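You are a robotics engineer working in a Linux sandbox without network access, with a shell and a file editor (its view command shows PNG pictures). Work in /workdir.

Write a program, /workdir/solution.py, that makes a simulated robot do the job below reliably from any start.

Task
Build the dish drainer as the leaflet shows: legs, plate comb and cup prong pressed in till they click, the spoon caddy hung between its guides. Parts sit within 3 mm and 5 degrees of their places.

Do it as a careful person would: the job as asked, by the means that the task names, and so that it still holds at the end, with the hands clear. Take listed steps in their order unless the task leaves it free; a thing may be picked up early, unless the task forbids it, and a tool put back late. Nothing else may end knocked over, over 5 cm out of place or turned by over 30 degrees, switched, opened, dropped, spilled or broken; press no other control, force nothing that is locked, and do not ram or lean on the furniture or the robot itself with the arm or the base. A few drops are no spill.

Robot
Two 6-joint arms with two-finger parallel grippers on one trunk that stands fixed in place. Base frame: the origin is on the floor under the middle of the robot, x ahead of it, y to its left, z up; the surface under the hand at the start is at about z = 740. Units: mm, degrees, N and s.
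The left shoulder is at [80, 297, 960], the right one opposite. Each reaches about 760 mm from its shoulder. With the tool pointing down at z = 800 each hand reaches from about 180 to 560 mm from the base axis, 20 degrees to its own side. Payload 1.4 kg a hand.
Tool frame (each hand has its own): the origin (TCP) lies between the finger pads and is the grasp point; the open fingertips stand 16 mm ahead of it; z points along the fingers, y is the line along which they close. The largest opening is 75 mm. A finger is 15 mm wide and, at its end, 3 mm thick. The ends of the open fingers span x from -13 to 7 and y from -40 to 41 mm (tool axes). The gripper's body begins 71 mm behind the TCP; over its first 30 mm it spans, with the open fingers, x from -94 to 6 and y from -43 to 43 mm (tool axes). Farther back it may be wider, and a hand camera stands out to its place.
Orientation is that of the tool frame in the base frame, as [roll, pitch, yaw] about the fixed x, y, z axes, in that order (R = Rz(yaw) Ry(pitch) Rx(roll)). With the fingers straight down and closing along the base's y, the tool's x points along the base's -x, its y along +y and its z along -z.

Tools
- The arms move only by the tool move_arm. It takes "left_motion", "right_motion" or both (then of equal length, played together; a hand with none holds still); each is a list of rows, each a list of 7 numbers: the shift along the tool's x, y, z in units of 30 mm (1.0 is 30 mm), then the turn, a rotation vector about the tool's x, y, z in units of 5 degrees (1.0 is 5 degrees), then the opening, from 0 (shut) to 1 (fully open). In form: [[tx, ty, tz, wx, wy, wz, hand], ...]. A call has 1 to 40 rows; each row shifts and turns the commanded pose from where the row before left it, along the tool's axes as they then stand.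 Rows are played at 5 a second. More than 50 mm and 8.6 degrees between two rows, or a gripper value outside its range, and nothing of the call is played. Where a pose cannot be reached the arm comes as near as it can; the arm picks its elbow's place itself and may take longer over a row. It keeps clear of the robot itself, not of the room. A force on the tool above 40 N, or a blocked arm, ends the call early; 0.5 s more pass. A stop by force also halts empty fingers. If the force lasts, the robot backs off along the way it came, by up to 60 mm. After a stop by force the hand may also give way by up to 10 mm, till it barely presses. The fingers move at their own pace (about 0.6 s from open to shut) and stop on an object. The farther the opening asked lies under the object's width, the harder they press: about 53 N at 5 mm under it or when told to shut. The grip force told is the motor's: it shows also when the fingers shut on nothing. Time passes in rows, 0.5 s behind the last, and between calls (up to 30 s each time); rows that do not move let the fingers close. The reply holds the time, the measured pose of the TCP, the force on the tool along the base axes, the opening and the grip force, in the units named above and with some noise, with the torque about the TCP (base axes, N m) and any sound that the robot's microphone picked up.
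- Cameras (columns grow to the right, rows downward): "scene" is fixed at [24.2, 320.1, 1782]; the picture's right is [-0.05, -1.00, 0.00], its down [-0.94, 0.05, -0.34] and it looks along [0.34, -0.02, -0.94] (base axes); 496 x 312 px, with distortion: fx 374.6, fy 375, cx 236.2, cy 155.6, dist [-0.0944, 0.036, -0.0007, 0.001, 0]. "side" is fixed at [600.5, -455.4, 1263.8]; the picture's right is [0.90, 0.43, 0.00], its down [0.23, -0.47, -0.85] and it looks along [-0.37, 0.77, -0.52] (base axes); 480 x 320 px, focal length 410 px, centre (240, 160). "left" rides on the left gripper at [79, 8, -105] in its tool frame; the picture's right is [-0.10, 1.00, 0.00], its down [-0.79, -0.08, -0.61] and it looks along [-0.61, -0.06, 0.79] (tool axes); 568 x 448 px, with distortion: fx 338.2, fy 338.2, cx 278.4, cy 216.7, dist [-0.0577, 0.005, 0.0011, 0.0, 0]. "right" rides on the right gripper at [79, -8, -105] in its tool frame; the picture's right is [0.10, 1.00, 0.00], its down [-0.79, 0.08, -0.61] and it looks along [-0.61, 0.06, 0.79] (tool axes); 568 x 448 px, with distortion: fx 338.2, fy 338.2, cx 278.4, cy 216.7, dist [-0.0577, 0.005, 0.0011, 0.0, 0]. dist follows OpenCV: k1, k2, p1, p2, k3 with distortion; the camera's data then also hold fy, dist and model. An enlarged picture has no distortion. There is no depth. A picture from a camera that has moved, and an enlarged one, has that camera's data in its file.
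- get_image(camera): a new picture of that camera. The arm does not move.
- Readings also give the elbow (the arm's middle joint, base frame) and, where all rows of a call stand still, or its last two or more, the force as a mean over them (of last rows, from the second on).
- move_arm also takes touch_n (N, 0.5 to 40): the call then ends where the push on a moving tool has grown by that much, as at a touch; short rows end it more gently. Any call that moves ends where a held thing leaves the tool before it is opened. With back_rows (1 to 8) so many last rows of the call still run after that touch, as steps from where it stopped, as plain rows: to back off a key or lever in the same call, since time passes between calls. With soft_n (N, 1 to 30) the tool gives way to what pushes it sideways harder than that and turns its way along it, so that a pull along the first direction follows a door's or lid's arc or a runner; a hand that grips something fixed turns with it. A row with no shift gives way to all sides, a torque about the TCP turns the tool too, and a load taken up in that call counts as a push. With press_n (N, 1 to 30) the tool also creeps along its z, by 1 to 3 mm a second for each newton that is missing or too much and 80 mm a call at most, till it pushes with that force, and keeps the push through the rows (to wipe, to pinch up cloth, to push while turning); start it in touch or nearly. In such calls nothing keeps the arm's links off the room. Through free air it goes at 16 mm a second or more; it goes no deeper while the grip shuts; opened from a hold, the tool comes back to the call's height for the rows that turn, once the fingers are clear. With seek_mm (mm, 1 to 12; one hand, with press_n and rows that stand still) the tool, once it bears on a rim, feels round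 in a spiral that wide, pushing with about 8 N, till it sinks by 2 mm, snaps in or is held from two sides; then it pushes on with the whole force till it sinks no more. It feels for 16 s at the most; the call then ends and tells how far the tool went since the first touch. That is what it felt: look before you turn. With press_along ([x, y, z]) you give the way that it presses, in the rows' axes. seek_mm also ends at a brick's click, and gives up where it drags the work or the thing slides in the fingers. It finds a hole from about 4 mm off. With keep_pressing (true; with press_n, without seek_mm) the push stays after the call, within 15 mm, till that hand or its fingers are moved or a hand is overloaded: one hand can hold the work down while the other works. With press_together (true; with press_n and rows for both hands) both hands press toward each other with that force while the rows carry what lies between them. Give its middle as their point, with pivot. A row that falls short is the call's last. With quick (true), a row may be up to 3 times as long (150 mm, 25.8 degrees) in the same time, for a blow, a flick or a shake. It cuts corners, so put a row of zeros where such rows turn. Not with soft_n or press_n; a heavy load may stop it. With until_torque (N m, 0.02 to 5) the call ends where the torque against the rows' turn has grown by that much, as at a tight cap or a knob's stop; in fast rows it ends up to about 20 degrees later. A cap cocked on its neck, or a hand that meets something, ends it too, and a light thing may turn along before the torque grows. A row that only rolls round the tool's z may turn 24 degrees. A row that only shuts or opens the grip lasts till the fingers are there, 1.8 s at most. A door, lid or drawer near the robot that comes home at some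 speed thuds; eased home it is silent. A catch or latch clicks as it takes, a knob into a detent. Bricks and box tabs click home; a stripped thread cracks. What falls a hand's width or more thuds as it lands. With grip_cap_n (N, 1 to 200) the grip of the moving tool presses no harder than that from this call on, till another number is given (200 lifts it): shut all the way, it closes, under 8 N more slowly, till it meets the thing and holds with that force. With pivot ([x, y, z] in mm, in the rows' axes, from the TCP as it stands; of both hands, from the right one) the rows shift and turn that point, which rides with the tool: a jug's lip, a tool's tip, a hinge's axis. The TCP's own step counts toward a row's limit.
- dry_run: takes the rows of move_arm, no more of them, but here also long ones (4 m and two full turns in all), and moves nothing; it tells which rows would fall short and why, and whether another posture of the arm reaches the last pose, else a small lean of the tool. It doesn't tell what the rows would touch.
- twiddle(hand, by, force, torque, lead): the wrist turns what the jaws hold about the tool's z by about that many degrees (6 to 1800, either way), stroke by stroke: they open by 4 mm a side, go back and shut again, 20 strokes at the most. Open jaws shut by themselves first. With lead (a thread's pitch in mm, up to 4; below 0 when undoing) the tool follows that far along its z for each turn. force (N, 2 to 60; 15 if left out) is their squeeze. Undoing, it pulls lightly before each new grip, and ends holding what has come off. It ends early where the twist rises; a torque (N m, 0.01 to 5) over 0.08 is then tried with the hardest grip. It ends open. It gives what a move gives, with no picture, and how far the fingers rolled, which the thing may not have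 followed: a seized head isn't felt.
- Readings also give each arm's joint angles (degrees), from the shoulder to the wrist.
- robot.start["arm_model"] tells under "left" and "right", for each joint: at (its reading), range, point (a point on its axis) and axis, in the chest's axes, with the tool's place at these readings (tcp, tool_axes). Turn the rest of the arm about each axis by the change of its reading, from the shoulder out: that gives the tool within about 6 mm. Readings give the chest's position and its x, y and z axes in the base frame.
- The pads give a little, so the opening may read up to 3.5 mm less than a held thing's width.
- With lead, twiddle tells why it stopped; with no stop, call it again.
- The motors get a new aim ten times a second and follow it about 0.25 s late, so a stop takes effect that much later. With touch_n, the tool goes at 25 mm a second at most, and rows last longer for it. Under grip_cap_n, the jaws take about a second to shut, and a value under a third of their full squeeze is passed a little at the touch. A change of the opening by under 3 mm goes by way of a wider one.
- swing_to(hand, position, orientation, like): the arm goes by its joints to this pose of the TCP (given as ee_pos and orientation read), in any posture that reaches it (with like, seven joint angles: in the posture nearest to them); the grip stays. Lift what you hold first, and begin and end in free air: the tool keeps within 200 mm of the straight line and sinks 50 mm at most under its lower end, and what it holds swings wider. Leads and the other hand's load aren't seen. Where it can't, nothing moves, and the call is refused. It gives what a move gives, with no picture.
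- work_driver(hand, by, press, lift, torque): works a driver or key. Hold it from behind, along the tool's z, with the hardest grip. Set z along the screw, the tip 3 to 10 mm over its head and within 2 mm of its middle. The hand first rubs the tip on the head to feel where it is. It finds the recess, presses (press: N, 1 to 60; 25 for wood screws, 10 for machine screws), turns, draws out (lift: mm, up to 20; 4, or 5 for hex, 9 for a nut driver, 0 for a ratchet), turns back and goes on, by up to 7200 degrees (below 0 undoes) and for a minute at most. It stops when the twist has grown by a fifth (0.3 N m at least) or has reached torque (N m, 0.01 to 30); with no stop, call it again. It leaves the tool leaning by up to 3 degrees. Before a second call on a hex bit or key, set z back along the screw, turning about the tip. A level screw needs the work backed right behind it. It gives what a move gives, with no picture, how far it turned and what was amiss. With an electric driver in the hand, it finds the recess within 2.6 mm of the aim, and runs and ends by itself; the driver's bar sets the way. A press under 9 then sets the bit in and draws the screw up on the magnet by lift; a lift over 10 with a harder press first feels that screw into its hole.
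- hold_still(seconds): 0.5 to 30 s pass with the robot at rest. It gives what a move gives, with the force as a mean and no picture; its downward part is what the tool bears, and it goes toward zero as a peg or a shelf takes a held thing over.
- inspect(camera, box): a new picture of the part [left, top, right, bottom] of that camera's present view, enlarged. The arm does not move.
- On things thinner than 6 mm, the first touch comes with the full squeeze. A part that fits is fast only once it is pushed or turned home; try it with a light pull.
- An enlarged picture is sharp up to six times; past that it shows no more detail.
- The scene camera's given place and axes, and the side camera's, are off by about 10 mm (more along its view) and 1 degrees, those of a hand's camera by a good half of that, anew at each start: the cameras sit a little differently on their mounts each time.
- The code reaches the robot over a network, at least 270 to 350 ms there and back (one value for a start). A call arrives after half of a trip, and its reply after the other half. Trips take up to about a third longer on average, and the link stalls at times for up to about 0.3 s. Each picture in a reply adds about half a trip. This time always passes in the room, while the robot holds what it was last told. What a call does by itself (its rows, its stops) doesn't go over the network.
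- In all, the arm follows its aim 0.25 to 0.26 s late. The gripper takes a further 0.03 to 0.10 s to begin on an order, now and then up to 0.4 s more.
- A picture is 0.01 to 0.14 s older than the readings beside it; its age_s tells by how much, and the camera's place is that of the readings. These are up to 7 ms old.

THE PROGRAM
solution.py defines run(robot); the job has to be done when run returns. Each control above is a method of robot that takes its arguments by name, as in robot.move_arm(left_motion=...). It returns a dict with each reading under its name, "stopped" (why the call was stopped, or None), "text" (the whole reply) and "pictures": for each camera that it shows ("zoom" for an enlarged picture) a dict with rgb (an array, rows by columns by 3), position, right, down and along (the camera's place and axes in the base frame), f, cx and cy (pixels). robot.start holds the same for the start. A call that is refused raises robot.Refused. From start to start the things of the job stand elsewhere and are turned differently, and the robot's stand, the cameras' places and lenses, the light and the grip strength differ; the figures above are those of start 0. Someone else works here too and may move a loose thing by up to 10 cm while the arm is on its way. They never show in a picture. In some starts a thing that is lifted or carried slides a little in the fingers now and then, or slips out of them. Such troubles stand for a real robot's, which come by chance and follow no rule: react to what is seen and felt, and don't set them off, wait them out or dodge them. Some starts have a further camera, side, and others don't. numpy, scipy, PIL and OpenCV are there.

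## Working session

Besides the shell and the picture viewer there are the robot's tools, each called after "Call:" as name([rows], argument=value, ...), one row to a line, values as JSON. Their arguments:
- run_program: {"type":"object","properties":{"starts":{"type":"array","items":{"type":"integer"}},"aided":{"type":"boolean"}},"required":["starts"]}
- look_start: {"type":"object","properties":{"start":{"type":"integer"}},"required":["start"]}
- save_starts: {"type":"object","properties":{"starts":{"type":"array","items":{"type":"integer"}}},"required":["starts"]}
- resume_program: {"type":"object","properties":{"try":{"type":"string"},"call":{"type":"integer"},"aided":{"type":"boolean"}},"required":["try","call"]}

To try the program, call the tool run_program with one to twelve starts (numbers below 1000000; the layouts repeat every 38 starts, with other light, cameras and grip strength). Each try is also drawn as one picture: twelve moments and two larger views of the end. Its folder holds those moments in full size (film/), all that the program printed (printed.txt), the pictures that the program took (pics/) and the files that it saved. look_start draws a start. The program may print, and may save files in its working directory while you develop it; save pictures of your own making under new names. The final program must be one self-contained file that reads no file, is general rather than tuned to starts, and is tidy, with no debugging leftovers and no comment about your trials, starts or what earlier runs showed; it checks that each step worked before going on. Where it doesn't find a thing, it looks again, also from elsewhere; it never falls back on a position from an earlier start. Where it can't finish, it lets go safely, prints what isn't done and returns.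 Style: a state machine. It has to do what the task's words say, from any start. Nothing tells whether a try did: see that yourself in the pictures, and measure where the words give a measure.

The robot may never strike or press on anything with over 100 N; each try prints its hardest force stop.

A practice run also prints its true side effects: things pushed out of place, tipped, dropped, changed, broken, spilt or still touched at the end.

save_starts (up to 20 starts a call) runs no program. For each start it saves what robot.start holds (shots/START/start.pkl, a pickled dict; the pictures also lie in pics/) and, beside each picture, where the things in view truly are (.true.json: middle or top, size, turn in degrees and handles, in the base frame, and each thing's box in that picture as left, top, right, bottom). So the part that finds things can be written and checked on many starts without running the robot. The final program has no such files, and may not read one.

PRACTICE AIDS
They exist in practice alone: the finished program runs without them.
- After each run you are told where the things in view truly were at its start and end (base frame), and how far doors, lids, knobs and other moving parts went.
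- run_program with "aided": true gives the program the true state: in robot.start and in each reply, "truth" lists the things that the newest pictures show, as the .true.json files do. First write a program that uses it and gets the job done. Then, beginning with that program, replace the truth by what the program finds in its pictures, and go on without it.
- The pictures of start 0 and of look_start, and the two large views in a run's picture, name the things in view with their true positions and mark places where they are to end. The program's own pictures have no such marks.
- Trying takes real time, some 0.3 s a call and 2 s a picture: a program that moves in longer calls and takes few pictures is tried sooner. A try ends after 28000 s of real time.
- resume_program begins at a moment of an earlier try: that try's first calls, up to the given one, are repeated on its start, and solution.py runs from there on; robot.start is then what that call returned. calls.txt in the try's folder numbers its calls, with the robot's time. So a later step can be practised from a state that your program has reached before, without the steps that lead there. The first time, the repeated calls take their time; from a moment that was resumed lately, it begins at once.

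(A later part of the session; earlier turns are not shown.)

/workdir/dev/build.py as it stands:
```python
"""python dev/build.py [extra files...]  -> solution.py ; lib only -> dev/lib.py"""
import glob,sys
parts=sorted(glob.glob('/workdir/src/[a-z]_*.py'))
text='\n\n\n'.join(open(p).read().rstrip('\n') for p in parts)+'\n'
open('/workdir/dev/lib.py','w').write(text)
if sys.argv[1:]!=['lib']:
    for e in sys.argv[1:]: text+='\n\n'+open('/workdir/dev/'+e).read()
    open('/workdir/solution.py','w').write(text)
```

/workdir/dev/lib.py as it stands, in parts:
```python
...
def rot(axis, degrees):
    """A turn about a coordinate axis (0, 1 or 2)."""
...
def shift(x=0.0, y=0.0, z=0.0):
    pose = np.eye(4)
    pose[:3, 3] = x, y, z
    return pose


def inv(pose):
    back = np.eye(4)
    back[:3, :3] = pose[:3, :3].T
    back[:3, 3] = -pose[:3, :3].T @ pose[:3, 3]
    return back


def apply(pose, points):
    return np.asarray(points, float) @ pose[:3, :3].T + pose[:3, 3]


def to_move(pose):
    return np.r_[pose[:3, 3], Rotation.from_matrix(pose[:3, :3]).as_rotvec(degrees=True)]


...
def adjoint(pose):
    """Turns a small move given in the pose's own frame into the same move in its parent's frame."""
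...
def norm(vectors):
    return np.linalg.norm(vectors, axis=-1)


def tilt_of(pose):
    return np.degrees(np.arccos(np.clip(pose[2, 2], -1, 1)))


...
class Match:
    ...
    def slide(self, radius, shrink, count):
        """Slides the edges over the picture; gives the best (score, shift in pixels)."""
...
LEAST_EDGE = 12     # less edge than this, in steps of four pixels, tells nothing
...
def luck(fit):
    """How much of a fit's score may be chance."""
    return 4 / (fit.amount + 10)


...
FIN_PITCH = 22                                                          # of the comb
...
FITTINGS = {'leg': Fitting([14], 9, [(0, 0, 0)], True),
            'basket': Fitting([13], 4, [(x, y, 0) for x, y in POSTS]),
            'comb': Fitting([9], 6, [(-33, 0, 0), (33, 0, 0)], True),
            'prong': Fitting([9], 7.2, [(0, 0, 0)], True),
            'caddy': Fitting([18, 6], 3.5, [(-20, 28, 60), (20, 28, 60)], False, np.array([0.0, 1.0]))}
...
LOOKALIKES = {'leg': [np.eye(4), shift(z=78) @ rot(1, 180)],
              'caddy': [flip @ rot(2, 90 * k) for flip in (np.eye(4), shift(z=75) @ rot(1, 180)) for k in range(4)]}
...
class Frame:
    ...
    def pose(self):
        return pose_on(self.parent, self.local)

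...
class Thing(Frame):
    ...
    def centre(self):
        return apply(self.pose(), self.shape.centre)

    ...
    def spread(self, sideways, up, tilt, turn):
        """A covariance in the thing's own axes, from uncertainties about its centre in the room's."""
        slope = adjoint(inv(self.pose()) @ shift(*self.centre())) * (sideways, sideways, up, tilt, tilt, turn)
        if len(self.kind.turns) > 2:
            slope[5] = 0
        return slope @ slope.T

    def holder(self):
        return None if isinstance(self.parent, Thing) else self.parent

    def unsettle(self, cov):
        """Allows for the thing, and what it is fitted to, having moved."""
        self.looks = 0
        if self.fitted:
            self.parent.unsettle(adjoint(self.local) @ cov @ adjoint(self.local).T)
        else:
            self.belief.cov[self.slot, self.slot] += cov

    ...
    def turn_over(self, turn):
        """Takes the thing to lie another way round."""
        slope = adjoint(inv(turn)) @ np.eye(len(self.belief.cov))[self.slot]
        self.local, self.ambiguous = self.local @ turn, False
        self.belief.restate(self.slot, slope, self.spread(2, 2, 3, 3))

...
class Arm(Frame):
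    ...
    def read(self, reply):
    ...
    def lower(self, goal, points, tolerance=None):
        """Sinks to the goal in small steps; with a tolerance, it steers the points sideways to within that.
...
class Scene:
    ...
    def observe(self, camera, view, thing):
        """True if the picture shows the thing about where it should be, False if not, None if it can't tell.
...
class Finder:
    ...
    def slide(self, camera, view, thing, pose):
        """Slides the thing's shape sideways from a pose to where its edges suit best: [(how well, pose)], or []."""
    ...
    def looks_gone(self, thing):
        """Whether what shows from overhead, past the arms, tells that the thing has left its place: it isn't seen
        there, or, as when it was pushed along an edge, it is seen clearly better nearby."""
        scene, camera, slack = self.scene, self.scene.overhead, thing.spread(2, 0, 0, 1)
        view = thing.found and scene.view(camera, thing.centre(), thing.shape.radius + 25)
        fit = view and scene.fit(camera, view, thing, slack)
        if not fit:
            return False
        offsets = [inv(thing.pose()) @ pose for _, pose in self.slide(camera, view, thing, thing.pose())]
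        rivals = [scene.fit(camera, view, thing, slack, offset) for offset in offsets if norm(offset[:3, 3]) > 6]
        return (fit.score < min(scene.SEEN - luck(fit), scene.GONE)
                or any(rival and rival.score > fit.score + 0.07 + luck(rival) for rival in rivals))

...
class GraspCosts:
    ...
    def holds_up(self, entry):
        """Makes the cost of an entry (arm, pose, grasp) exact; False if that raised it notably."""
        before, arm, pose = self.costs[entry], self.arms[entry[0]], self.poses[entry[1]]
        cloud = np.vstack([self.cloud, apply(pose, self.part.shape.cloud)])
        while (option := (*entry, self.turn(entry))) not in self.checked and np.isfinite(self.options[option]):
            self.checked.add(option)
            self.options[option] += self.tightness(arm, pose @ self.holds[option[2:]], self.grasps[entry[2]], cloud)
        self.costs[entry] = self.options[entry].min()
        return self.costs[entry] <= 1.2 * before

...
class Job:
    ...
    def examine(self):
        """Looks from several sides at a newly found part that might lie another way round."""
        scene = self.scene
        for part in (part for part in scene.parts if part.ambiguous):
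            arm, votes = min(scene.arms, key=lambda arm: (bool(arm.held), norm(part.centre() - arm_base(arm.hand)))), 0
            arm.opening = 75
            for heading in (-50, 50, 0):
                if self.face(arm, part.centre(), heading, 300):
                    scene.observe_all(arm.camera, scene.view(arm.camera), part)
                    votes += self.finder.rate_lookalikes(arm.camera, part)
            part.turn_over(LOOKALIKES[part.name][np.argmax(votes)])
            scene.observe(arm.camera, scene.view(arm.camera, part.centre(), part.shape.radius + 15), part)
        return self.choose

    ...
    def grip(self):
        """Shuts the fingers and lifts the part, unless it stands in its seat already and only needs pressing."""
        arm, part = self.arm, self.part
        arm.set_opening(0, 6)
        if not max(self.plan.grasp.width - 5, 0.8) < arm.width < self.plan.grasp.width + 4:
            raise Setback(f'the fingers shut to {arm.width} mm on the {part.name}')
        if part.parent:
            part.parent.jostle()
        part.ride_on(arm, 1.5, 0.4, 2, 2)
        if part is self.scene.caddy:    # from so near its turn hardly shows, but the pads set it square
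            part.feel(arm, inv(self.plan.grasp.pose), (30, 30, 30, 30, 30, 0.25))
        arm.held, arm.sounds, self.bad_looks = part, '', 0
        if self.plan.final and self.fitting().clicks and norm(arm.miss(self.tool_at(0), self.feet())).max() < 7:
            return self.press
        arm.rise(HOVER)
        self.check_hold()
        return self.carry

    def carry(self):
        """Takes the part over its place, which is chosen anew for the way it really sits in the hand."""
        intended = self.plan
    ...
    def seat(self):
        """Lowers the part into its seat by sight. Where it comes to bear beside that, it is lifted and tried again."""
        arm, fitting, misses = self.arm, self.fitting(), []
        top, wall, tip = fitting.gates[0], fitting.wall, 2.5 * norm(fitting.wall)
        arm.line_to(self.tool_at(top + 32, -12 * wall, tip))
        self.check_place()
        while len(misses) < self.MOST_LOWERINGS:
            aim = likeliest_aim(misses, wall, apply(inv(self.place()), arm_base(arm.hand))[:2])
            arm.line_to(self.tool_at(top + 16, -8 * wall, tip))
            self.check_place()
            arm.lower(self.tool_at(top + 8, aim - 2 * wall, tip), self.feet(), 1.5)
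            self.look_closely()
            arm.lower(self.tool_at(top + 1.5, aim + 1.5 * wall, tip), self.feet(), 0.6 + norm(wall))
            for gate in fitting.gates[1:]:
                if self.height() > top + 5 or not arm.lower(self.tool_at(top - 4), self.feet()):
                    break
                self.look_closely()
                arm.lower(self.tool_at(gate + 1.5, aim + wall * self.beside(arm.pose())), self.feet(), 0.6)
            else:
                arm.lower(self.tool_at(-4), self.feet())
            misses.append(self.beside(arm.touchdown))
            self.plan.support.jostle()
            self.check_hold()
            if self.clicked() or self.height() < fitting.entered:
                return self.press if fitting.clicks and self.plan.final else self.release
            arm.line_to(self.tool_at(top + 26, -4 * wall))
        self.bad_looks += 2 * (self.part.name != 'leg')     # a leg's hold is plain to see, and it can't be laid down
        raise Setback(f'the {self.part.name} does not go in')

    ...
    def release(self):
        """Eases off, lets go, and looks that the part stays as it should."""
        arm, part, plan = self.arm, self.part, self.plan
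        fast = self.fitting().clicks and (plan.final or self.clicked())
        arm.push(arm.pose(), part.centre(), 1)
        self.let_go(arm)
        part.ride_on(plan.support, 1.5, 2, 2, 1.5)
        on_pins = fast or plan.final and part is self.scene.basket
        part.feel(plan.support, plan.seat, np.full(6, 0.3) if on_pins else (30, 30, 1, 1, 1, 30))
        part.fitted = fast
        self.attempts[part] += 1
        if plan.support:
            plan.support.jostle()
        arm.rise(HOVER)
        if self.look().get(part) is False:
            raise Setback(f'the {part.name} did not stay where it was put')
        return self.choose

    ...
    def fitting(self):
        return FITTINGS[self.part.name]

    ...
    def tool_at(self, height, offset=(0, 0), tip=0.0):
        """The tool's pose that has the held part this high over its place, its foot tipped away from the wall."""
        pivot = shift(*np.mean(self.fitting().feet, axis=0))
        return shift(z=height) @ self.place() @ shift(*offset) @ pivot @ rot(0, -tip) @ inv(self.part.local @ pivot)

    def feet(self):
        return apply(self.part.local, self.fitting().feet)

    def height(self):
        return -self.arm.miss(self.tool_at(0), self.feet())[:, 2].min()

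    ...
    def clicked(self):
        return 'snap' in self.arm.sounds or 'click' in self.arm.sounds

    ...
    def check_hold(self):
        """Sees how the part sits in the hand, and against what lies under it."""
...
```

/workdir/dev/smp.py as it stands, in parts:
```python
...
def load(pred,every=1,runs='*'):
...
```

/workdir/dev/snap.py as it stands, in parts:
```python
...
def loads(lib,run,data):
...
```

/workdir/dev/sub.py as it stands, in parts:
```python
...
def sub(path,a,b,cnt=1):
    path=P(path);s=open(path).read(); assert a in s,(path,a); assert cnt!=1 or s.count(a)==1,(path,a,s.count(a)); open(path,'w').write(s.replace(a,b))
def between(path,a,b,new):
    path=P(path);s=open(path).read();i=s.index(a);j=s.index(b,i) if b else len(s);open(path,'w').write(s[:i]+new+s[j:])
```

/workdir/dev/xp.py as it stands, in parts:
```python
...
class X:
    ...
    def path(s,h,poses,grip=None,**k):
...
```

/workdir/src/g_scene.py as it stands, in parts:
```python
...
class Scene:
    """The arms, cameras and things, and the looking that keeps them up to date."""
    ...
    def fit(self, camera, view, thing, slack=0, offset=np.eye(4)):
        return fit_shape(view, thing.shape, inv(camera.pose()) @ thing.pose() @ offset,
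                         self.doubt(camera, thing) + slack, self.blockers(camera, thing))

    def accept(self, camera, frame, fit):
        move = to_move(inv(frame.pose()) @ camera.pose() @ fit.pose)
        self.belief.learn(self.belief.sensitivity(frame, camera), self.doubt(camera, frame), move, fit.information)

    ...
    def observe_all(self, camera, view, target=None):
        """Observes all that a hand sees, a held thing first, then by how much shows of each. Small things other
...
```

```bash
cd /workdir/dev; export OMP_NUM_THREADS=1 OPENBLAS_NUM_THREADS=1
nohup python snap.py $(cat /tmp/l1) > /tmp/s1.out 2>&1 &
nohup python snap.py $(cat /tmp/l2) > /tmp/s2.out 2>&1 &
sleep 20; cat /tmp/s1.out /tmp/s2.out; cat t_plan.py; cat sub.py
```

```text
import sys,time
from fake import *
def setup(s):
    S=Scene(Fake(start(s),{}))
    for t in truth(s):
        n=t['name'].split()[-1];th=next((x for x in S.things if x.name==n and not x.found),None)
        if th and n!='leg': th.put(None,shift(*t['centre'][:2],t['foot_top_z'][0])@rot(2,t['yaw'])@shift(y=-4*(n=='caddy')),1,1,1,1)
    for l,h in zip(S.legs,HOLDERS): l.put(S.tray,h,1,1,1,1)
    if not S.leaflet.found: S.leaflet.put(None,shift(S.pan.pose()[0,3]+275,S.pan.pose()[1,3],740)@rot(2,-90),1,1,1,1)
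    P=Planner(S)
    if all(t.found for t in S.things): P.map_table(S.overhead,S.overhead.lens);return S,P
def go(S,P,part,goals,c=None):
    o=part.name[:3]
    for i in range(5):
        c=c or P.next_carry(part,goals)
        if c is None: return o+' NONE!!'
        o+=' %s%.0f/%d'%(c.arm.hand[0],c.cost,c.grasp.width);part.put(c.support,c.seat,1,1,1,1)
        if c.final: part.fitted=True;return o
        o+='@%s'%(c.support.name if c.support else 'table');c=None
if __name__=='__main__':
  for s in map(int,sys.argv[1:]) if sys.argv[1:] else range(38):
    r=setup(s)
    if not r: print(s,'incomplete');continue
    S,P=r;t=time.time();out=[]
    for g in sorted(S.goals(S.legs[0]),key=lambda g:-norm(pose_on(*g)[:3,3]-arm_base('right'))):
        leg=min([l for l in S.legs if not l.fitted],key=lambda l:norm(l.centre()-arm_base('left')));out.append(go(S,P,leg,[g]))
    for part in [S.basket]+S.inserts:
        if S.goals(part): out.append(go(S,P,part,S.goals(part)))
    print(s,', '.join(out),'%.0fs'%(time.time()-t))
def P(p): return p if p.startswith('/') else '/workdir/src/'+p+('' if p.endswith('.py') else '.py')
def sub(path,a,b,cnt=1):
    path=P(path);s=open(path).read(); assert a in s,(path,a); assert cnt!=1 or s.count(a)==1,(path,a,s.count(a)); open(path,'w').write(s.replace(a,b))
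def between(path,a,b,new):
    path=P(path);s=open(path).read();i=s.index(a);j=s.index(b,i) if b else len(s);open(path,'w').write(s[:i]+new+s[j:])
```

```bash
cd /workdir/dev; grep -h "GONE? leaflet True" ../runs/03[23]_*/log.txt; for s in 136 137 144; do echo $s; grep -h "GONE? .* True\|MOVED" ../runs/033_start$s/log.txt; done; cat /tmp/s1.out /tmp/s2.out
```

```text
[418]    GONE? leaflet True 0.52/107 0.63/122
[469]    GONE? leaflet True 0.51/104 0.63/120
[336]    GONE? leaflet True 0.63/79 0.77/88
[350]    GONE? leaflet True 0.65/79 0.77/89
[363]    GONE? leaflet True 0.64/79 0.76/89
136
[38] MOVED caddy 22
[48]    GONE? caddy True 0.12/75 0.58/74
[174]    GONE? caddy True 0.27/35 0.31/25
[182] MOVED basket 22
[236]    GONE? basket True 0.35/1208 0.67/1229
[240]    GONE? basket True 0.35/1209 0.66/1228
[421] MOVED pan 22
[424]    GONE? basket True 0.53/885 0.73/836
[428]    GONE? basket True 0.52/1197 0.72/1184
[484] MOVED pan 22
[521]    GONE? caddy True 0.26/96
[526]    GONE? caddy True 0.28/104
137
[133] MOVED caddy 70
[169]    GONE? caddy True -0.17/173 0.17/142
[176]    GONE? caddy True -0.19/170 0.16/165
[196]    GONE? leg True 0.00/0 0.36/38
[521] MOVED pan 22
[529]    GONE? basket True 0.33/1249 0.64/1166
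[531] MOVED pan 22
[535]    GONE? basket True 0.50/1228 0.64/1226
[540]    GONE? basket True 0.51/1225 0.65/1224
[671] MOVED caddy 22
[678]    GONE? caddy True 0.15/123 0.71/123
144
[157] MOVED caddy 22
[169]    GONE? caddy True 0.20/154 0.77/127
[246] MOVED pan 22
[264] MOVED prong 42
[270]    GONE? prong True 0.11/81 0.25/33
[276]    GONE? pan True 0.25/442 0.57/455
[280]    GONE? prong True 0.09/81 0.22/60
[281] MOVED basket 70
[316]    GONE? basket True 0.16/1248 0.65/1244
[321]    GONE? basket True 0.16/1250 0.65/1244
[538]    GONE? caddy True -0.02/167 0.08/127
[687]    GONE? caddy True 0.15/164 0.22/164
[789]    GONE? caddy True 0.21/164 0.21/163
```

```bash
cd /workdir/dev; cat > e_.py <<'E'
from sub import *
sub('h_find','''        if not fit:
            return False
        offsets = [inv(thing.pose()) @ pose for _, pose in self.slide(camera, view, thing, thing.pose())]
''','''        if not fit or fit.amount < LEAST_EDGE:
            return False
        slid = [] if thing is scene.leaflet else self.slide(camera, view, thing, thing.pose())
        offsets = [inv(thing.pose()) @ pose for _, pose in slid]
''')
sub('i_plan','''        cloud = np.vstack([self.cloud, apply(pose, self.part.shape.cloud)])
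''','''        own = apply(pose, self.part.shape.cloud)      # the hand comes from above, so it can't get under any of that
        cloud = np.vstack([self.cloud] + [own - (0, 0, depth) for depth in (0, 10, 20, 30)])
''')
sub('j_job','''            self.check_hold()
            if self.clicked() or self.height() < fitting.entered:
''','''            self.check_hold()
            if wall.any() and self.height() < -2.2:     # nothing bears it, so the hook has missed the wall
                break
            if self.clicked() or self.height() < fitting.entered:
''')
sub('j_job','''            part.turn_over(LOOKALIKES[part.name][np.argmax(votes)])
''','''            part.turn_over(LOOKALIKES[part.name][np.argmax(votes)])
            part.ambiguous = part is scene.caddy and tilt_of(part.pose()) > 45     # it may be lying on its hook
''')
sub('j_job','''        for part in (part for part in scene.parts if part.ambiguous):''','''        for part in (part for part in scene.parts if part.ambiguous and not part.holder()):''')
sub('e_belief','''        self.local, self.ambiguous = self.local @ turn, False''','''        self.local = self.local @ turn''')
sub('j_job','''did not stay where it was put')
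        return self.choose''','''did not stay where it was put')
        return self.examine''')
E
python e_.py; python build.py lib; grep -n ambiguous ../src/*.py; cat /tmp/s1.out /tmp/s2.out
```

```text
../src/e_belief.py:72:        self.found = self.fitted = self.ambiguous = self.dropped = False
../src/h_find.py:152:        thing.ambiguous = parent is None and thing.name in LOOKALIKES
../src/j_job.py:88:        for part in (part for part in scene.parts if part.ambiguous and not part.holder()):
../src/j_job.py:96:            part.ambiguous = part is scene.caddy and tilt_of(part.pose()) > 45     # it may be lying on its hook
```

```bash
cd /workdir/dev; cat > e_.py <<'E'
from sub import *
sub('j_job','''            else:
                arm.lower(self.tool_at(-4), self.feet())
''','''            else:
                arm.lower(self.tool_at(-7 if wall.any() else -4), self.feet())
''')
sub('j_job','self.height() < -2.2: ','self.height() < -3.5: ')
E
python e_.py; python build.py lib; export OMP_NUM_THREADS=1 OPENBLAS_NUM_THREADS=1; timeout 570 python t_res.py caddy 1 10;  cat /tmp/s1.out /tmp/s2.out
```

```text
17 [ 331. -115.] 744 rest 4 gap 25 cad l38/50@tray r23/55@tray r7/55 6s 160 MB
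14 [ 399. -188.] 744 rest 3 gap 36 cad r49/50@table r37/50@tray r19/55@table l6/55 18s 171 MB
4 [425.  -9.] 740 rest 3 gap 4 cad NONE!! 4s 185 MB
3 [ 515. -221.] 744 rest 2 gap 19 cad r11/55 3s 190 MB
6 [467. 153.] 740 rest 1 gap 3 cad r29/55@table r23/55@table l2/55 6s 201 MB
18 [ 639. -228.] 744 rest 3 gap 16 cad NONE!! 4s 215 MB
10 [577.  17.] 744 rest 2 gap 5 cad r20/55@tray l4/2 4s 221 MB
29 [ 466. -180.] 744 rest 4 gap 9 cad r52/50@tray l36/50@table l23/55@tray r7/55 10s 232 MB
19 [488. -37.] 744 rest 5 gap 3 cad r23/55@table r16/55@table l2/55 4s 243 MB
16 [ 432. -207.] 744 rest 2 gap 34 cad r20/55@table l5/55 3s 254 MB
024_start81 57 516 516
028_start100 68 548 548
```

```bash
sleep 420; cat /tmp/s1.out /tmp/s2.out; ls -la /workdir/snap
```

```text
024_start81 57 516 516
024_start88 56 469 469
024_start89 60 470 470
024_start90 61 540 540
024_start91 56 495 495
024_start92 53 425 425
028_start100 68 548 548
028_start110 70 584 584
028_start111 75 605 605
028_start114 50 428 428
028_start115 50 420 420
028_start116 63 578 578
total 113716
drwxr-xr-x 2 agent agent     4096 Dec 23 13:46 .
drwxr-xr-x 9 agent agent     4096 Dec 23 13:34 ..
-rw-r--r-- 1 agent agent  9226161 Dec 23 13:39 024_start81.pkl
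-rw-r--r-- 1 agent agent  9062535 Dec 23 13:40 024_start88.pkl
-rw-r--r-- 1 agent agent  9706778 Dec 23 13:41 024_start89.pkl
-rw-r--r-- 1 agent agent  9883401 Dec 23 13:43 024_start90.pkl
-rw-r--r-- 1 agent agent  9059383 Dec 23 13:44 024_start91.pkl
-rw-r--r-- 1 agent agent  8575907 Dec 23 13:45 024_start92.pkl
-rw-r--r-- 1 agent agent 11008409 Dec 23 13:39 028_start100.pkl
-rw-r--r-- 1 agent agent 11336619 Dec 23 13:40 028_start110.pkl
-rw-r--r-- 1 agent agent 12176211 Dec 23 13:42 028_start111.pkl
-rw-r--r-- 1 agent agent  8084435 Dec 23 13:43 028_start114.pkl
-rw-r--r-- 1 agent agent  8104578 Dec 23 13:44 028_start115.pkl
-rw-r--r-- 1 agent agent 10198934 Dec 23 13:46 028_start116.pkl
```

```bash
cd /workdir/dev; cat > t_slide.py <<'E'
"""t_slide.py part every [part k n]: in-hand refit after an artificial slide"""
import sys,glob,pickle,os,time,numpy as np
import lib
from lib import *
from snap import loads
np.set_printoptions(precision=1,suppress=True,linewidth=200)
if os.environ.get('PATCH'): exec(open(os.environ['PATCH']).read(),lib.__dict__)
BAD={'033_start143':527,'033_start144':600,'024_start90':417,'033_start137':548}
def cases(name,every,k=0,n=1):
    for f in sorted(glob.glob('/workdir/snap/*.pkl'))[k::n]:
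        run=os.path.basename(f)[:-4]
        c=[e for e in pickle.load(open(f,'rb')) if e['name']==name and e['res'] and not(name=='caddy' and e['call']>=BAD.get(run,9999))]
        for e in c[int(run[9:])%every::every]: yield run,e
def error(c,th,true):
    now=th.pose();tr=c.pose()@true;feet=FITTINGS[th.name].feet
    d=apply(now,feet)-apply(tr,feet);r=to_move(inv(tr)@now)[3:]
    return norm(d[:,:2]).max(),abs(d[:,2]).max(),norm(r[:2])
if __name__=='__main__':
    rows=[];t=time.process_time()
    for run,e in cases(sys.argv[1],*map(int,sys.argv[2:])):
        rng=np.random.default_rng(e['call']+int(run[9:]))
        for slide in (0,1):
            S,c,v,th=loads(lib,run,e['before']);arm=th.holder()
            th.local=inv(arm.pose())@c.pose()@e['after'] if slide else th.local
            d,a=rng.uniform(2.5,13)*slide,rng.normal(0,2.5)*slide*(.3 if th.name in('basket','leg','prong') else 1)
            th.local=inv(arm.pose())@shift(z=d)@arm.pose()@rot(1,a)@th.local
            r=S.observe(c,v,th);er=error(c,th,e['after']);bad=er[0]>2.5 or er[1]>2.5
            rows.append((slide,e['zoom'],r is True and not bad,r is True and bad,r is None,r is False))
            if os.environ.get('V') and (bad or not r): print(run,e['call'],e['state'],'Z'*int(e['zoom']),'lean %.0f'%(180-tilt_of(th.local)),'w%.0f'%arm.width,'d %.1f a %.1f'%(d,a),r,np.array(er))
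    rows=np.array(rows,int)
    for s in (0,1):
        for z in (0,1): print(sys.argv[1],'slide',s,'zoom',z,'good/wrong/none/no',rows[(rows[:,0]==s)&(rows[:,1]==z),2:].sum(0))
    print('cpu/case %.2f'%((time.process_time()-t)/len(rows)))
E
sleep 560; cat /tmp/s1.out /tmp/s2.out | wc -l; cat /tmp/l1 /tmp/l2 | wc -l
```

```text
27
48
```

```bash
sleep 570; cat /tmp/s1.out /tmp/s2.out | wc -l
```

```text
37
```

```bash
sleep 400; cat /tmp/s1.out /tmp/s2.out | awk '$3!=$4'; cat /tmp/s1.out /tmp/s2.out | wc -l; pgrep -f snap.py
```

```text
032_start126 107 925 1348
43
22090
22091Shell command timed out.
Tool interaction exceeded 880.0 seconds.
```

```bash

```

```text
(no output)
```

```bash
pgrep -af snap.py | cut -c1-80; ls /workdir/snap | wc -l; free -m
```

```text
43
               total        used        free      shared  buff/cache   available
Mem:            3984         380        3324          13         546        3604
Swap:              0           0           0
```

```bash
cd /workdir/dev; ls ../snap | grep 033 | tr '\n' ' '; export OMP_NUM_THREADS=1 OPENBLAS_NUM_THREADS=1; (V=1 timeout 500 python t_slide.py caddy 1 0 2 > /tmp/a0 2>&1 &  V=1 timeout 500 python t_slide.py caddy 1 1 2 > /tmp/a1 2>&1; wait); tail -n 5 /tmp/a0 /tmp/a1; grep -h "d 0.0" /tmp/a0 /tmp/a1; grep -h True /tmp/a0 /tmp/a1 | grep -v " Z " | head -30
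```

```text
033_start136.pkl 033_start137.pkl 033_start138.pkl 033_start139.pkl 033_start140.pkl ==> /tmp/a0 <==
caddy slide 0 zoom 0 good/wrong/none/no [191  17   0   0]
caddy slide 0 zoom 1 good/wrong/none/no [72 14  0  0]
caddy slide 1 zoom 0 good/wrong/none/no [157  40   3   8]
caddy slide 1 zoom 1 good/wrong/none/no [61 23  0  2]
cpu/case 0.45

==> /tmp/a1 <==
caddy slide 0 zoom 0 good/wrong/none/no [143   2   0   0]
caddy slide 0 zoom 1 good/wrong/none/no [48  0  0  0]
caddy slide 1 zoom 0 good/wrong/none/no [122  13   3   7]
caddy slide 1 zoom 1 good/wrong/none/no [44  4  0  0]
cpu/case 0.48
024_start91 427 grip  lean 24 w55 d 0.0 a 0.0 True [2.7 0.3 0.4]
032_start128 571 seat  lean 4 w55 d 0.0 a -0.0 True [2.1 3.9 0.1]
032_start128 573 seat  lean 4 w55 d 0.0 a -0.0 True [2.1 3.9 0.1]
032_start128 578 seat Z lean 2 w55 d 0.0 a -0.0 True [1.7 2.8 1.8]
032_start128 587 seat Z lean 3 w55 d 0.0 a -0.0 True [1.8 3.1 1.3]
032_start128 594 seat  lean 3 w55 d 0.0 a 0.0 True [1.7 3.1 1.5]
032_start128 597 seat  lean 4 w55 d 0.0 a -0.0 True [2.1 3.9 0.1]
032_start128 602 seat Z lean 3 w55 d 0.0 a -0.0 True [1.7 2.9 1.7]
032_start128 611 seat Z lean 3 w55 d 0.0 a -0.0 True [1.9 3.4 1. ]
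032_start128 621 seat  lean 3 w55 d 0.0 a -0.0 True [1.7 3.4 1.2]
032_start128 624 seat  lean 4 w55 d 0.0 a -0.0 True [2.1 3.9 0.2]
032_start128 629 seat Z lean 3 w55 d 0.0 a 0.0 True [1.8 3.1 1.2]
032_start128 635 seat Z lean 3 w55 d 0.0 a 0.0 True [1.9 3.1 1.2]
032_start128 643 seat  lean 3 w55 d 0.0 a 0.0 True [1.7 3.1 1.3]
032_start128 646 seat  lean 4 w55 d 0.0 a -0.0 True [2.1 3.8 0.2]
032_start128 659 seat Z lean 3 w55 d 0.0 a 0.0 True [1.8 3.2 1.1]
032_start128 667 seat Z lean 3 w55 d 0.0 a 0.0 True [1.9 3.1 1.2]
032_start128 675 seat  lean 2 w55 d 0.0 a -0.0 True [1.8 3.1 1.7]
032_start128 678 seat  lean 4 w55 d 0.0 a -0.0 True [2.1 3.8 0.2]
032_start128 694 seat Z lean 3 w55 d 0.0 a 0.0 True [1.8 3.2 1. ]
032_start128 706 seat Z lean 3 w55 d 0.0 a 0.0 True [2.  3.4 0.9]
032_start128 717 seat  lean 2 w55 d 0.0 a -0.0 True [1.8 3.1 1.6]
032_start128 720 seat  lean 2 w55 d 0.0 a 0.0 True [1.7 2.8 2.3]
032_start128 726 seat Z lean 3 w55 d 0.0 a 0.0 True [1.9 3.3 0.9]
032_start128 733 seat Z lean 3 w55 d 0.0 a -0.0 True [1.9 3.3 1.3]
032_start128 743 seat  lean 3 w55 d 0.0 a 0.0 True [1.7 3.2 1.3]
032_start128 746 seat  lean 4 w55 d 0.0 a -0.0 True [2.1 3.7 0.3]
032_start128 758 seat Z lean 4 w55 d 0.0 a -0.0 True [2.  3.6 0.3]
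032_start128 770 seat Z lean 3 w55 d 0.0 a -0.0 True [2.  3.4 0.8]
032_start128 786 carry  lean 8 w55 d 0.0 a -0.0 True [2.5 4.4 0.1]
032_start128 789 seat  lean 8 w55 d 0.0 a 0.0 True [1.7 2.9 0. ]
032_start127 504 grip  lean 10 w55 d 0.0 a 0.0 True [4.2 4.1 0. ]
032_start127 506 carry  lean 10 w55 d 0.0 a 0.0 True [2.6 2.6 0. ]
024_start91 427 grip  lean 24 w55 d 0.0 a 0.0 True [2.7 0.3 0.4]
024_start91 427 grip  lean 24 w55 d 7.1 a -2.4 True [2.8 0.6 0.5]
024_start91 429 carry  lean 22 w55 d 4.0 a -2.0 True [0.3 4.6 1.9]
025_start100 523 seat  lean 46 w2 d 12.8 a 4.3 True [ 6.  14.3 10.9]
025_start94 463 set_down  lean 10 w55 d 3.2 a 1.4 True [0.3 2.6 1.3]
025_start98 477 carry  lean 8 w2 d 9.4 a 0.4 True [4.9 5.  1.8]
028_start111 474 carry  lean 53 w55 d 7.8 a -0.1 True [ 4.1 28.1 24.9]
028_start111 478 seat  lean 30 w55 d 10.7 a -0.6 True [1.  3.5 1.7]
028_start111 485 carry  lean 55 w55 d 10.3 a 0.3 True [ 0.4 26.3 25.4]
028_start111 510 seat  lean 31 w55 d 3.5 a 1.1 True [0.2 2.9 1.1]
028_start111 513 seat  lean 30 w55 d 3.2 a 0.5 True [0.1 2.9 0.5]
028_start111 527 seat  lean 28 w55 d 10.8 a -2.0 True [1.6 3.8 1.5]
028_start117 401 grip  lean 28 w55 d 7.1 a -2.4 True [2.6 3.5 1.2]
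028_start119 391 grip  lean 9 w55 d 4.7 a -1.6 True [1.2 2.7 0.7]
028_start119 481 seat  lean 44 w55 d 11.1 a -0.3 True [ 6.9 11.8 15.9]
032_start124 56 grip  lean 28 w55 d 8.3 a 2.2 True [1.6 3.  1.4]
032_start124 549 grip  lean 28 w55 d 10.8 a -0.3 True [1.5 3.2 1.6]
032_start124 551 carry  lean 28 w55 d 7.0 a -5.7 True [2.  3.2 1.6]
032_start128 566 grip  lean 4 w55 d 5.9 a 2.2 True [1.6 3.1 0.2]
032_start128 568 carry  lean 4 w55 d 6.1 a 4.4 True [1.8 4.2 0.2]
032_start128 571 seat  lean 4 w55 d 0.0 a -0.0 True [2.1 3.9 0.1]
032_start128 571 seat  lean 4 w55 d 11.3 a -0.3 True [2.1 4.  0.1]
032_start128 573 seat  lean 4 w55 d 0.0 a -0.0 True [2.1 3.9 0.1]
032_start128 573 seat  lean 4 w55 d 10.8 a -3.9 True [2.2 4.  0.1]
032_start128 594 seat  lean 3 w55 d 0.0 a 0.0 True [1.7 3.1 1.5]
032_start128 594 seat  lean 3 w55 d 6.9 a 0.6 True [1.7 3.1 1.5]
032_start128 597 seat  lean 4 w55 d 0.0 a -0.0 True [2.1 3.9 0.1]
032_start128 597 seat  lean 4 w55 d 4.5 a 2.4 True [2.2 4.  0.1]
032_start128 621 seat  lean 3 w55 d 0.0 a -0.0 True [1.7 3.4 1.2]
032_start128 621 seat  lean 3 w55 d 9.7 a 0.6 True [1.7 3.4 1.2]
```

```bash
cd /workdir/dev; export OMP_NUM_THREADS=1 OPENBLAS_NUM_THREADS=1; mkdir -p ../snap/x; mv ../snap/032* ../snap/x/; (timeout 500 python snap.py 033_start143 & timeout 500 python snap.py 033_start144; wait)
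```

```text
033_start143 53 746 746
033_start144 72 876 876
```

```bash
cd /workdir/dev; cat > p1.py <<'E'
import os
_S=eval(os.environ.get('SG','(2,.7,2,1,2.5,1)'));_D=eval(os.environ.get('DD','(2,7,12,18)'));_M=float(os.environ.get('MG',.04))
_ob=Scene.observe
def observe(self,camera,view,thing):
    best,best_slack=self.fit(camera,view,thing),None
    if best is None: return None
    seen,gone=self.SEEN-.05,self.GONE-.05;base=best
    slope=adjoint(inv(thing.local))*_S;slack=slope@slope.T;down=-thing.pose()[2,:3];top=-9
    for d in _D[:1 if best.score>self.SURE else 9]:
        fit=self.fit(camera,view,thing,slack,shift(*d*down)) or base
        worth=fit.score*min(1.1*fit.amount/(base.amount+1),1)-luck(fit)
        if worth>max(max(base.score,seen)+_M,top+.01):
            best,best_slack,top=fit,slack+np.outer(np.r_[d*down,0,0,0],np.r_[d*down,0,0,0]),worth
    if best.score<seen+luck(best): return False if best.score<min(seen-luck(best),gone) else None
    if best_slack is not None: thing.unsettle(best_slack)
    thing.looks+=1
    if thing.looks<=3: self.accept(camera,thing,best)
    return True
Scene.observe=observe
E
cat > b2.sh <<'E'
export OMP_NUM_THREADS=1 OPENBLAS_NUM_THREADS=1 V=1
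timeout 550 python t_slide.py $1 $2 0 2 > /tmp/a0 2>&1 & timeout 550 python t_slide.py $1 $2 1 2 > /tmp/a1 2>&1; wait
python - <<'P'
import re,numpy as np
r=[np.array([list(map(int,m.split())) for m in re.findall(r'none/no \[(.*?)\]',open(f).read())]) for f in('/tmp/a0','/tmp/a1')]
print('still/stillZ/slide/slideZ',*(r[0]+r[1]),open('/tmp/a0').readlines()[-1],end='')
P
E
bash b2.sh caddy 1; PATCH=p1.py bash b2.sh caddy 1; cat /tmp/a0 /tmp/a1 | grep start | head -50
```

```text
still/stillZ/slide/slideZ [281   1   0   0] [108   0   0   0] [236  27   6  13] [92 15  0  1] cpu/case 0.45
still/stillZ/slide/slideZ [280   2   0   0] [108   0   0   0] [268  11   0   3] [102   6   0   0] cpu/case 0.36
024_start91 427 grip  lean 24 w55 d 0.0 a 0.0 True [2.7 0.3 0.4]
024_start91 427 grip  lean 24 w55 d 7.1 a -2.4 True [2.9 0.7 0.5]
024_start91 429 carry  lean 25 w55 d 4.0 a -2.0 True [3.5 1.  0.6]
025_start94 463 set_down  lean 10 w55 d 3.2 a 1.4 True [0.3 2.6 1.3]
025_start94 501 seat Z lean 34 w2 d 12.7 a -3.5 True [2.8 1.  0.7]
025_start94 510 seat Z lean 35 w2 d 2.6 a 6.9 True [3.  1.1 0.8]
025_start94 529 seat Z lean 35 w2 d 12.8 a 4.3 True [2.9 1.  0.8]
025_start94 541 seat Z lean 34 w2 d 10.6 a -1.7 True [2.8 1.  0.7]
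028_start111 474 carry  lean 30 w55 d 7.8 a -0.1 True [1.9 3.5 1.3]
028_start111 478 seat  lean 30 w55 d 0.0 a -0.0 True [1.  3.5 1.7]
028_start111 478 seat  lean 30 w55 d 10.7 a -0.6 True [0.9 3.4 1.7]
028_start117 401 grip  lean 28 w55 d 7.1 a -2.4 True [2.6 3.4 1.2]
028_start119 391 grip  lean 9 w55 d 4.7 a -1.6 True [1.2 2.7 0.7]
033_start144 567 grip  lean 46 w55 d 12.3 a -0.9 True [5.3 4.5 6. ]
033_start144 580 seat Z lean 40 w55 d 7.7 a -0.3 True [3.1 0.6 0.3]
033_start144 589 seat Z lean 40 w55 d 8.2 a -0.5 True [3.1 0.6 0.3]
025_start99 388 carry  lean 2 w55 d 11.7 a -1.5 False [ 0.1 10.8  1.5]
025_start99 390 set_down  lean 4 w55 d 9.3 a 4.3 False [ 0.2 11.8  4.3]
025_start99 416 grip  lean 3 w55 d 12.5 a -3.0 False [ 0.2 10.8  3. ]
028_start110 494 seat  lean 47 w2 d 2.6 a 6.9 True [ 0.6  9.5 12. ]
028_start122 403 grip  lean 28 w55 d 2.6 a -2.5 True [2.7 3.4 1.3]
033_start139 608 grip  lean 24 w55 d 11.2 a -1.5 True [3.  4.2 1.3]
```

```bash
cd /workdir/dev; cat > t_real.py <<'E'
from t_slide import *
for run,calls in [('033_start143',(527,)),('033_start144',(567,600,604)),('033_start137',(532,548)),('024_start90',(417,432,479)),('028_start111',(474,478,485)),('028_start117',(401,)),('028_start122',(403,)),('024_start91',(427,466)),('028_start121',(361,)),('033_start139',(608,))]:
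    for e in pickle.load(open('/workdir/snap/%s.pkl'%run,'rb')):
        if e['call'] in calls:
            S,c,v,th=loads(lib,run,e['before']);b=th.pose();fits=[];f0=S.fit
            S.fit=lambda *a:(fits.append(f0(*a)),fits[-1])[1]
            ref=apply(c.pose()@e['after'],th.shape.centre)-e['T'];r=S.observe(c,v,th)
            print(run,e['call'],r,'Told',e['T'],'Tnew',th.centre()-ref,to_move(inv(b)@th.pose()),*['%.2f/%.1f'%(f.score,apply(c.pose()@f.pose,th.shape.centre)[2]-ref[2]) for f in fits])
E
PATCH=p1.py python t_real.py
```

```text
033_start143 527 True Told [ -4.2 -12.6  -8.3] Tnew [-4.  -8.7  1.4] [-0.1 -0.1 -0.   0.   0.   0. ] 0.46/1.3 0.48/1.6 0.47/1.6 0.34/-13.6 0.38/-13.8
033_start144 567 True Told [  1.8 -13.2  -0.5] Tnew [  1.8 -13.1  -0.4] [ 0.1  2.7 -0.4  0.  -0.   0.1] 0.51/-0.5 0.52/-0.5 0.51/-0.6 0.40/-0.7 0.26/-9.3
033_start144 600 True Told [  2.4 -12.    3.7] Tnew [  2.4 -10.2   0.8] [-0.6 -0.3 -3.  -0.  -0.4 -0.1] 0.21/2.6 0.48/0.8 0.48/0.8 0.40/0.7 0.40/-8.2
033_start144 604 True Told [  1.4 -16.7  -5.5] Tnew [  1.8 -16.1  -5.6] [ 0.9 -4.4 -8.4 -3.7 -1.  -0.1] 0.50/2.8 0.61/-5.7 0.60/-5.7 0.60/-5.8 0.52/-5.9
033_start137 532 True Told [ 0.3 -5.6  3.2] Tnew [ 0.4 -5.7  3.1] [-0.4 -4.1 -3.  -3.4  0.3 -0.3] 0.19/5.4 0.40/3.0 0.39/2.8 0.37/1.3 0.21/0.9
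033_start137 548 True Told [-1.9 -7.   6.2] Tnew [ 0.  -6.2 -0. ] [ 1.6 -4.2 -5.9 -3.4 -1.   0.6] 0.18/6.1 0.36/0.3 0.37/0.1 0.43/-0.0 0.22/-0.2
024_start90 417 True Told [ 5.2 -3.5  5.8] Tnew [ 4.2 -2.8  0.3] [-1.8  0.4 -5.4 -0.5  1.2  0.3] 0.30/5.6 0.44/1.3 0.44/1.0 0.46/0.3 0.32/-10.4
024_start90 432 True Told [ 6.9 -4.8  6.5] Tnew [ 5.8 -3.6  0.7] [-1.8  0.9 -5.7 -0.5  1.1  0.5] 0.29/6.2 0.49/0.7 0.49/0.5 0.49/0.3 0.32/-5.8
024_start90 479 True Told [ 6.3 -6.5  2.2] Tnew [ 6.  -4.7  1.7] [-0.7 -0.3 -7.  -0.3  0.5  0. ] 0.29/8.3 0.45/1.7 0.46/1.4 0.45/1.3 0.37/0.6
028_start111 474 True Told [  1.4 -16.5   5.1] Tnew [  1.4 -16.5   5.1] [-0.   0.1  0.   0.1  0.  -0. ] 0.47/5.2 0.42/2.2 0.49/2.1 0.44/2.1 0.33/-16.2
028_start111 478 True Told [  0.8 -16.9   3.6] Tnew [  1.  -16.6   0.9] [-0.2 -0.6 -2.6 -1.6  0.3  0.2] 0.42/3.7 0.43/1.0 0.51/0.9 0.45/0.8 0.26/-19.4
028_start111 485 True Told [  0.8 -15.5   2.3] Tnew [  1.3 -15.2   1.8] [ 0.3  0.7 -6.7 -1.3 -0.1 -0. ] 0.26/8.6 0.42/1.9 0.48/2.1 0.50/1.8 0.36/1.7
028_start117 401 True Told [-7.2 -9.4 -0.6] Tnew [-7.3 -9.3 -0.5] [ 0.9  3.9 -0.4  1.   0.2  0.1] 0.49/-0.6 0.49/-0.7 0.49/-0.8 0.38/-0.8 0.25/-19.6
028_start122 403 True Told [-16.    0.3   0.3] Tnew [-16.1   0.3   0.3] [ 0.2  3.9 -0.2  0.8  0.3  0.1] 0.50/0.2 0.51/0.1 0.51/0.1 0.37/0.1 0.26/-17.5
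024_start91 427 True Told [-1.4  1.4  1.5] Tnew [0.1 0.9 1.3] [-1.3  2.8 -0.6  1.   0.1  0.2] 0.47/1.1 0.47/0.8 0.48/0.7 0.39/0.6 0.14/-6.2
024_start91 466 True Told [-5.4  0.7  0.6] Tnew [-4.1  0.7  0.2] [-1.3  0.4 -1.3  1.4  0.9 -0.9] 0.46/1.6 0.57/0.2 0.56/0.0 0.44/-0.3 0.16/-21.8
028_start121 361 True Told [-3.1 -5.   1.9] Tnew [-3.1 -5.   1.8] [-0.1  3.7 -9.3  2.4 -0.3  0.1] 0.28/11.7 0.54/1.8 0.54/1.7 0.55/1.6 0.53/1.5
033_start139 608 True Told [  1.2 -11.5   0.7] Tnew [  1.1 -11.5   0.6] [ 0.4  1.1 -0.   0.3  0.5  0.1] 0.41/0.6 0.41/0.6 0.41/0.5 0.27/0.3 0.23/-20.3
```

```bash
cd /workdir/dev; for p in "leg 8" "prong 3" "comb 4"; do echo $p; bash b2.sh $p; PATCH=p1.py bash b2.sh $p; cat /tmp/a0 /tmp/a1 | grep start | head -8; done
```

```text
leg 8
still/stillZ/slide/slideZ [98  0  0  0] [20  0  0  0] [95  1  1  1] [15  5  0  0] cpu/case 0.31
still/stillZ/slide/slideZ [98  0  0  0] [20  0  0  0] [96  0  1  1] [20  0  0  0] cpu/case 0.23
025_start96 51 grip  lean 10 w18 d 9.1 a -0.3 None [0.2 9.2 0.3]
028_start114 188 grip  lean 0 w18 d 13.0 a -0.1 False [ 0.1 13.   0.1]
prong 3
still/stillZ/slide/slideZ [74  0  0  0] [11  0  0  0] [70  3  0  1] [10  1  0  0] cpu/case 0.30
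still/stillZ/slide/slideZ [74  0  0  0] [11  0  0  0] [73  1  0  0] [11  0  0  0] cpu/case 0.21
033_start140 433 seat  lean 35 w18 d 11.1 a -0.2 True [ 0.2 11.1  0.2]
comb 4
still/stillZ/slide/slideZ [54  0  0  0] [9 0 0 0] [52  2  0  0] [9 0 0 0] cpu/case 0.99
still/stillZ/slide/slideZ [54  0  0  0] [9 0 0 0] [54  0  0  0] [9 0 0 0] cpu/case 0.42
```

```bash
cd /workdir/dev; for p in "basket 4"; do echo $p; bash b2.sh $p; PATCH=p1.py bash b2.sh $p; cat /tmp/a0 /tmp/a1 | grep start | head -12; done
```

```text
basket 4
still/stillZ/slide/slideZ [65  0  0  0] [0 0 0 0] [62  2  0  1] [0 0 0 0] cpu/case 1.03
still/stillZ/slide/slideZ [65  0  0  0] [0 0 0 0] [63  2  0  0] [0 0 0 0] cpu/case 1.26
028_start117 247 seat  lean 19 w4 d 2.6 a 1.2 True [1.1 5.  1.2]
028_start120 244 seat  lean 1 w4 d 2.6 a 1.2 True [1.  5.  1.2]
```

```bash
cd /workdir/dev; cat > e_.py <<'E'
from sub import *
between('g_scene','    def observe(self, camera, view, thing):','    def observe_all(','''    def shifts(self, camera, thing, fit):
        """The ways in which a thing may have shifted a little, as (way, covariance round that) in its own axes."""
        ways, slack = [np.zeros(3)], thing.spread(*(2, 0.2, 0.1, 1) if thing in self.large else (2.5, 0.5, 1, 2))
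        if thing.holder():      # it sinks and swivels between the pads
            slope = adjoint(inv(thing.local)) * (2, 0.7, 2, 1, 2.5, 1)
            depths = (2, 7, 12, 18)[:1 if fit.score > self.SURE else None] if thing.holder() is camera.parent else ()
            ways, slack = [-depth * thing.pose()[2, :3] for depth in depths], slope @ slope.T
        elif fit.amount < 60 if thing in self.large else thing.fitted:
            return []
        if thing is self.comb:      # a fin further on, it looks much the same
            ways += [way + (k * FIN_PITCH, 0, 0) for way in ways[:1] for k in (-1, 1)]
        return [(way, slack) for way in ways]

    def observe(self, camera, view, thing):
        """True if the picture shows the thing about where it should be, False if not, None if it can't tell.
        The thing is taken to have shifted a little where that fits clearly better."""
        best, best_slack = self.fit(camera, view, thing), None
        if best is None:
            return None
        in_own_hand = thing.holder() is not None and thing.holder() is camera.parent
        seen, gone = self.SEEN - 0.05 * in_own_hand, self.GONE - 0.05 * in_own_hand     # that near, edges look soft
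        to_beat, amount = max(best.score, seen) + 0.04, best.amount
        for way, slack in self.shifts(camera, thing, best):
            fit = self.fit(camera, view, thing, slack, shift(*way)) or best
            worth = fit.score * min(1.1 * fit.amount / (amount + 1), 1) - luck(fit)
            if worth > to_beat:
                best, best_slack, to_beat = fit, slack + np.outer(way, way), worth + 0.01
        if best.score < seen + luck(best):
            return False if best.score < min(seen - luck(best), gone) else None
        if best_slack is not None:
            thing.unsettle(best_slack)
        thing.looks += in_own_hand
        if thing.looks <= 3 or not in_own_hand:
            self.accept(camera, thing, best)
        return True

''')
E
python e_.py; python build.py lib; cat > t_real2.py <<'E'
from t_slide import *
for f in sorted(glob.glob('/workdir/snap/*.pkl')+glob.glob('/workdir/snap/x/*.pkl')):
    run=os.path.basename(f)[:-4];prev=None
    for e in pickle.load(open(f,'rb')):
        if e['state']=='grip' or norm(to_move(inv(prev)@e['after'])[:3])>3:
            S,c,v,th=loads(lib,run,e['before']);b=inv(c.pose())@th.pose();old=to_move(inv(b)@e['after'])
            if norm(old[:3])>(5 if e['state']=='grip' else 3) and th.name!='caddy':
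                r=S.observe(c,v,th);print(run,e['call'],th.name,r,old,to_move(inv(b)@inv(c.pose())@th.pose()))
        prev=e['after']
E
timeout 280 python t_real2.py; bash b2.sh caddy 1
```

```text
still/stillZ/slide/slideZ ValueError: operands could not be broadcast together with shapes (6,6) (3,3) Traceback (most recent call last):
  File "/workdir/dev/t_real2.py", line 8, in <module>
    r=S.observe(c,v,th);print(run,e['call'],th.name,r,old,to_move(inv(b)@inv(c.pose())@th.pose()))
  File "/workdir/dev/lib.py", line 1110, in observe
    best, best_slack, to_beat = fit, slack + np.outer(way, way), worth + 0.01
                                     ~~~~~~^~~~~~~~~~~~~~~~~~~~
ValueError: operands could not be broadcast together with shapes (6,6) (3,3) 
```

```bash
cd /workdir/dev; cat > e_.py <<'E'
from sub import *
between('g_scene','    def shifts(','    def observe(','''    def shifts(self, camera, thing, fit):
        """The ways in which a thing may have shifted a little, as (way, covariance round that) in its own axes."""
        if thing.holder():      # it sinks and swivels between the pads
            depths = () if thing.holder() is not camera.parent else (2,) if fit.score > self.SURE else (2, 7, 12, 18)
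            slope = adjoint(inv(thing.local)) * (2, 0.7, 2, 1, 2.5, 1)
            ways, slack = [-depth * thing.pose()[2, :3] for depth in depths], slope @ slope.T
        elif thing in self.large:
            ways, slack = [np.zeros(3)] if fit.amount > 60 else [], thing.spread(2, 0.2, 0.1, 1)
        else:
            ways, slack = [] if thing.fitted else [np.zeros(3)], thing.spread(2.5, 0.5, 1, 2)
        if thing is self.comb:      # a fin further on, it looks much the same
            ways += [way + (k * FIN_PITCH, 0, 0) for way in ways[:1] for k in (-1, 1)]
        return [(way, slack) for way in ways]

''')
sub('g_scene','slack + np.outer(way, way), worth','slack + np.pad(np.outer(way, way), (0, 3)), worth')
E
python e_.py; python build.py lib; timeout 280 python t_real2.py; bash b2.sh caddy 1
```

```text
024_start89 296 comb True [ 0.1 -2.4 -5.8 -3.5 -0.1  0.2] [ 0.1 -2.4 -5.9 -3.5 -0.1  0.2]
028_start121 282 comb True [ 0.1 -1.5 -3.7 -2.8 -0.1  0. ] [ 0.1 -1.5 -3.7 -2.8 -0.1  0. ]
033_start137 414 comb True [ 0.2 -0.4 -3.8 -1.2 -0.3  0.3] [ 0.2 -0.4 -3.9 -1.1 -0.3  0.3]
033_start140 304 basket True [-0.6  1.9 -8.1  1.3  0.9  0.2] [-0.5  2.1 -8.3  1.4  0.8  0.2]
033_start144 365 basket True [-0.5  0.  -6.5 -0.   0.1 -0. ] [-0.4  0.  -6.6  0.   0.1 -0. ]
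032_start126 459 basket True [-0.5  0.3 -7.2  0.2  0.6  0. ] [-0.6  0.3 -7.4  0.3  0.6  0. ]
032_start126 461 basket True [-0.8  0.6 -6.7  0.6  0.6 -0.1] [-1.2  0.6 -7.1  0.6  0.7 -0.1]
032_start126 481 basket True [-2.   1.7 -9.6  2.   1.1 -0.3] [-1.8  1.7 -9.3  2.   1.  -0.3]
032_start126 540 basket True [ 0.5 -0.1 -5.6 -0.   0.1 -0. ] [ 0.4 -0.1 -5.7 -0.1  0.1 -0. ]
032_start127 367 comb True [ 0.8 -1.5 -6.5 -2.1 -0.   0.2] [ 0.8 -1.5 -6.6 -2.1 -0.   0.2]
032_start200 362 comb True [ 5.6 -1.9  0.7  0.6 -2.3 -0.9] [24.7  1.   1.4  0.7 -1.8 -0.1]
still/stillZ/slide/slideZ [280   2   0   0] [108   0   0   0] [268  11   0   3] [102   6   0   0] cpu/case 0.32
```

```bash
cd /workdir/dev; cat drop.py
```

```text
# ---- test harness: lets parts go at random moments of lifting or carrying
_DROPS={}
_play=Arm.play
def _dplay(a,path):
    J=_J[0] if _J else None;st=next((l.split()[2] for l in _LOG[::-1] if ' STATE ' in l),'')
    if not _DROPS:
        rng=np.random.default_rng(int(abs(a.robot.start['left_ee_pos'][0]*10+a.robot.start['left_ee_pos'][1]*1000)))
        for n in ('leg','basket','comb','prong','caddy'): _DROPS[n]=(rng.choice(['grip','grip','carry']),rng.uniform(.15,1)) if rng.random()<DROP_P.get(n,0) else None
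    d=a.held and _DROPS.get(a.held.name)
    if d and d[0]==st and len(path)>3:
        _DROPS[a.held.name]=None;k=max(1,min(int(d[1]*len(path)),len(path)-1));_play(a,path[:k])
        LOG('DROP',a.held.name,a.held.centre());_SUM.append('{drop %s z%.0f}'%(st,a.held.pose()[2,3]-740))
        a.robot._r.move_arm(**{a.hand+'_motion':[[0]*6+[min((a.width+7)/75,1)]]*4})
        path=list(path[k:])+[path[-1]]*3
    _play(a,path)
Arm.play=_dplay
DROP_P=dict(leg=.5,basket=.3,comb=.5,prong=.5,caddy=.5)
```

```bash
cd /workdir/dev; sed -i 's/^DROP_P=.*/DROP_P=dict(leg=0,basket=0,comb=.25,prong=.25,caddy=1)/' drop.py; python build.py dbg.py drop.py; wc -l ../solution.py
```

```text
2147 ../solution.py
```

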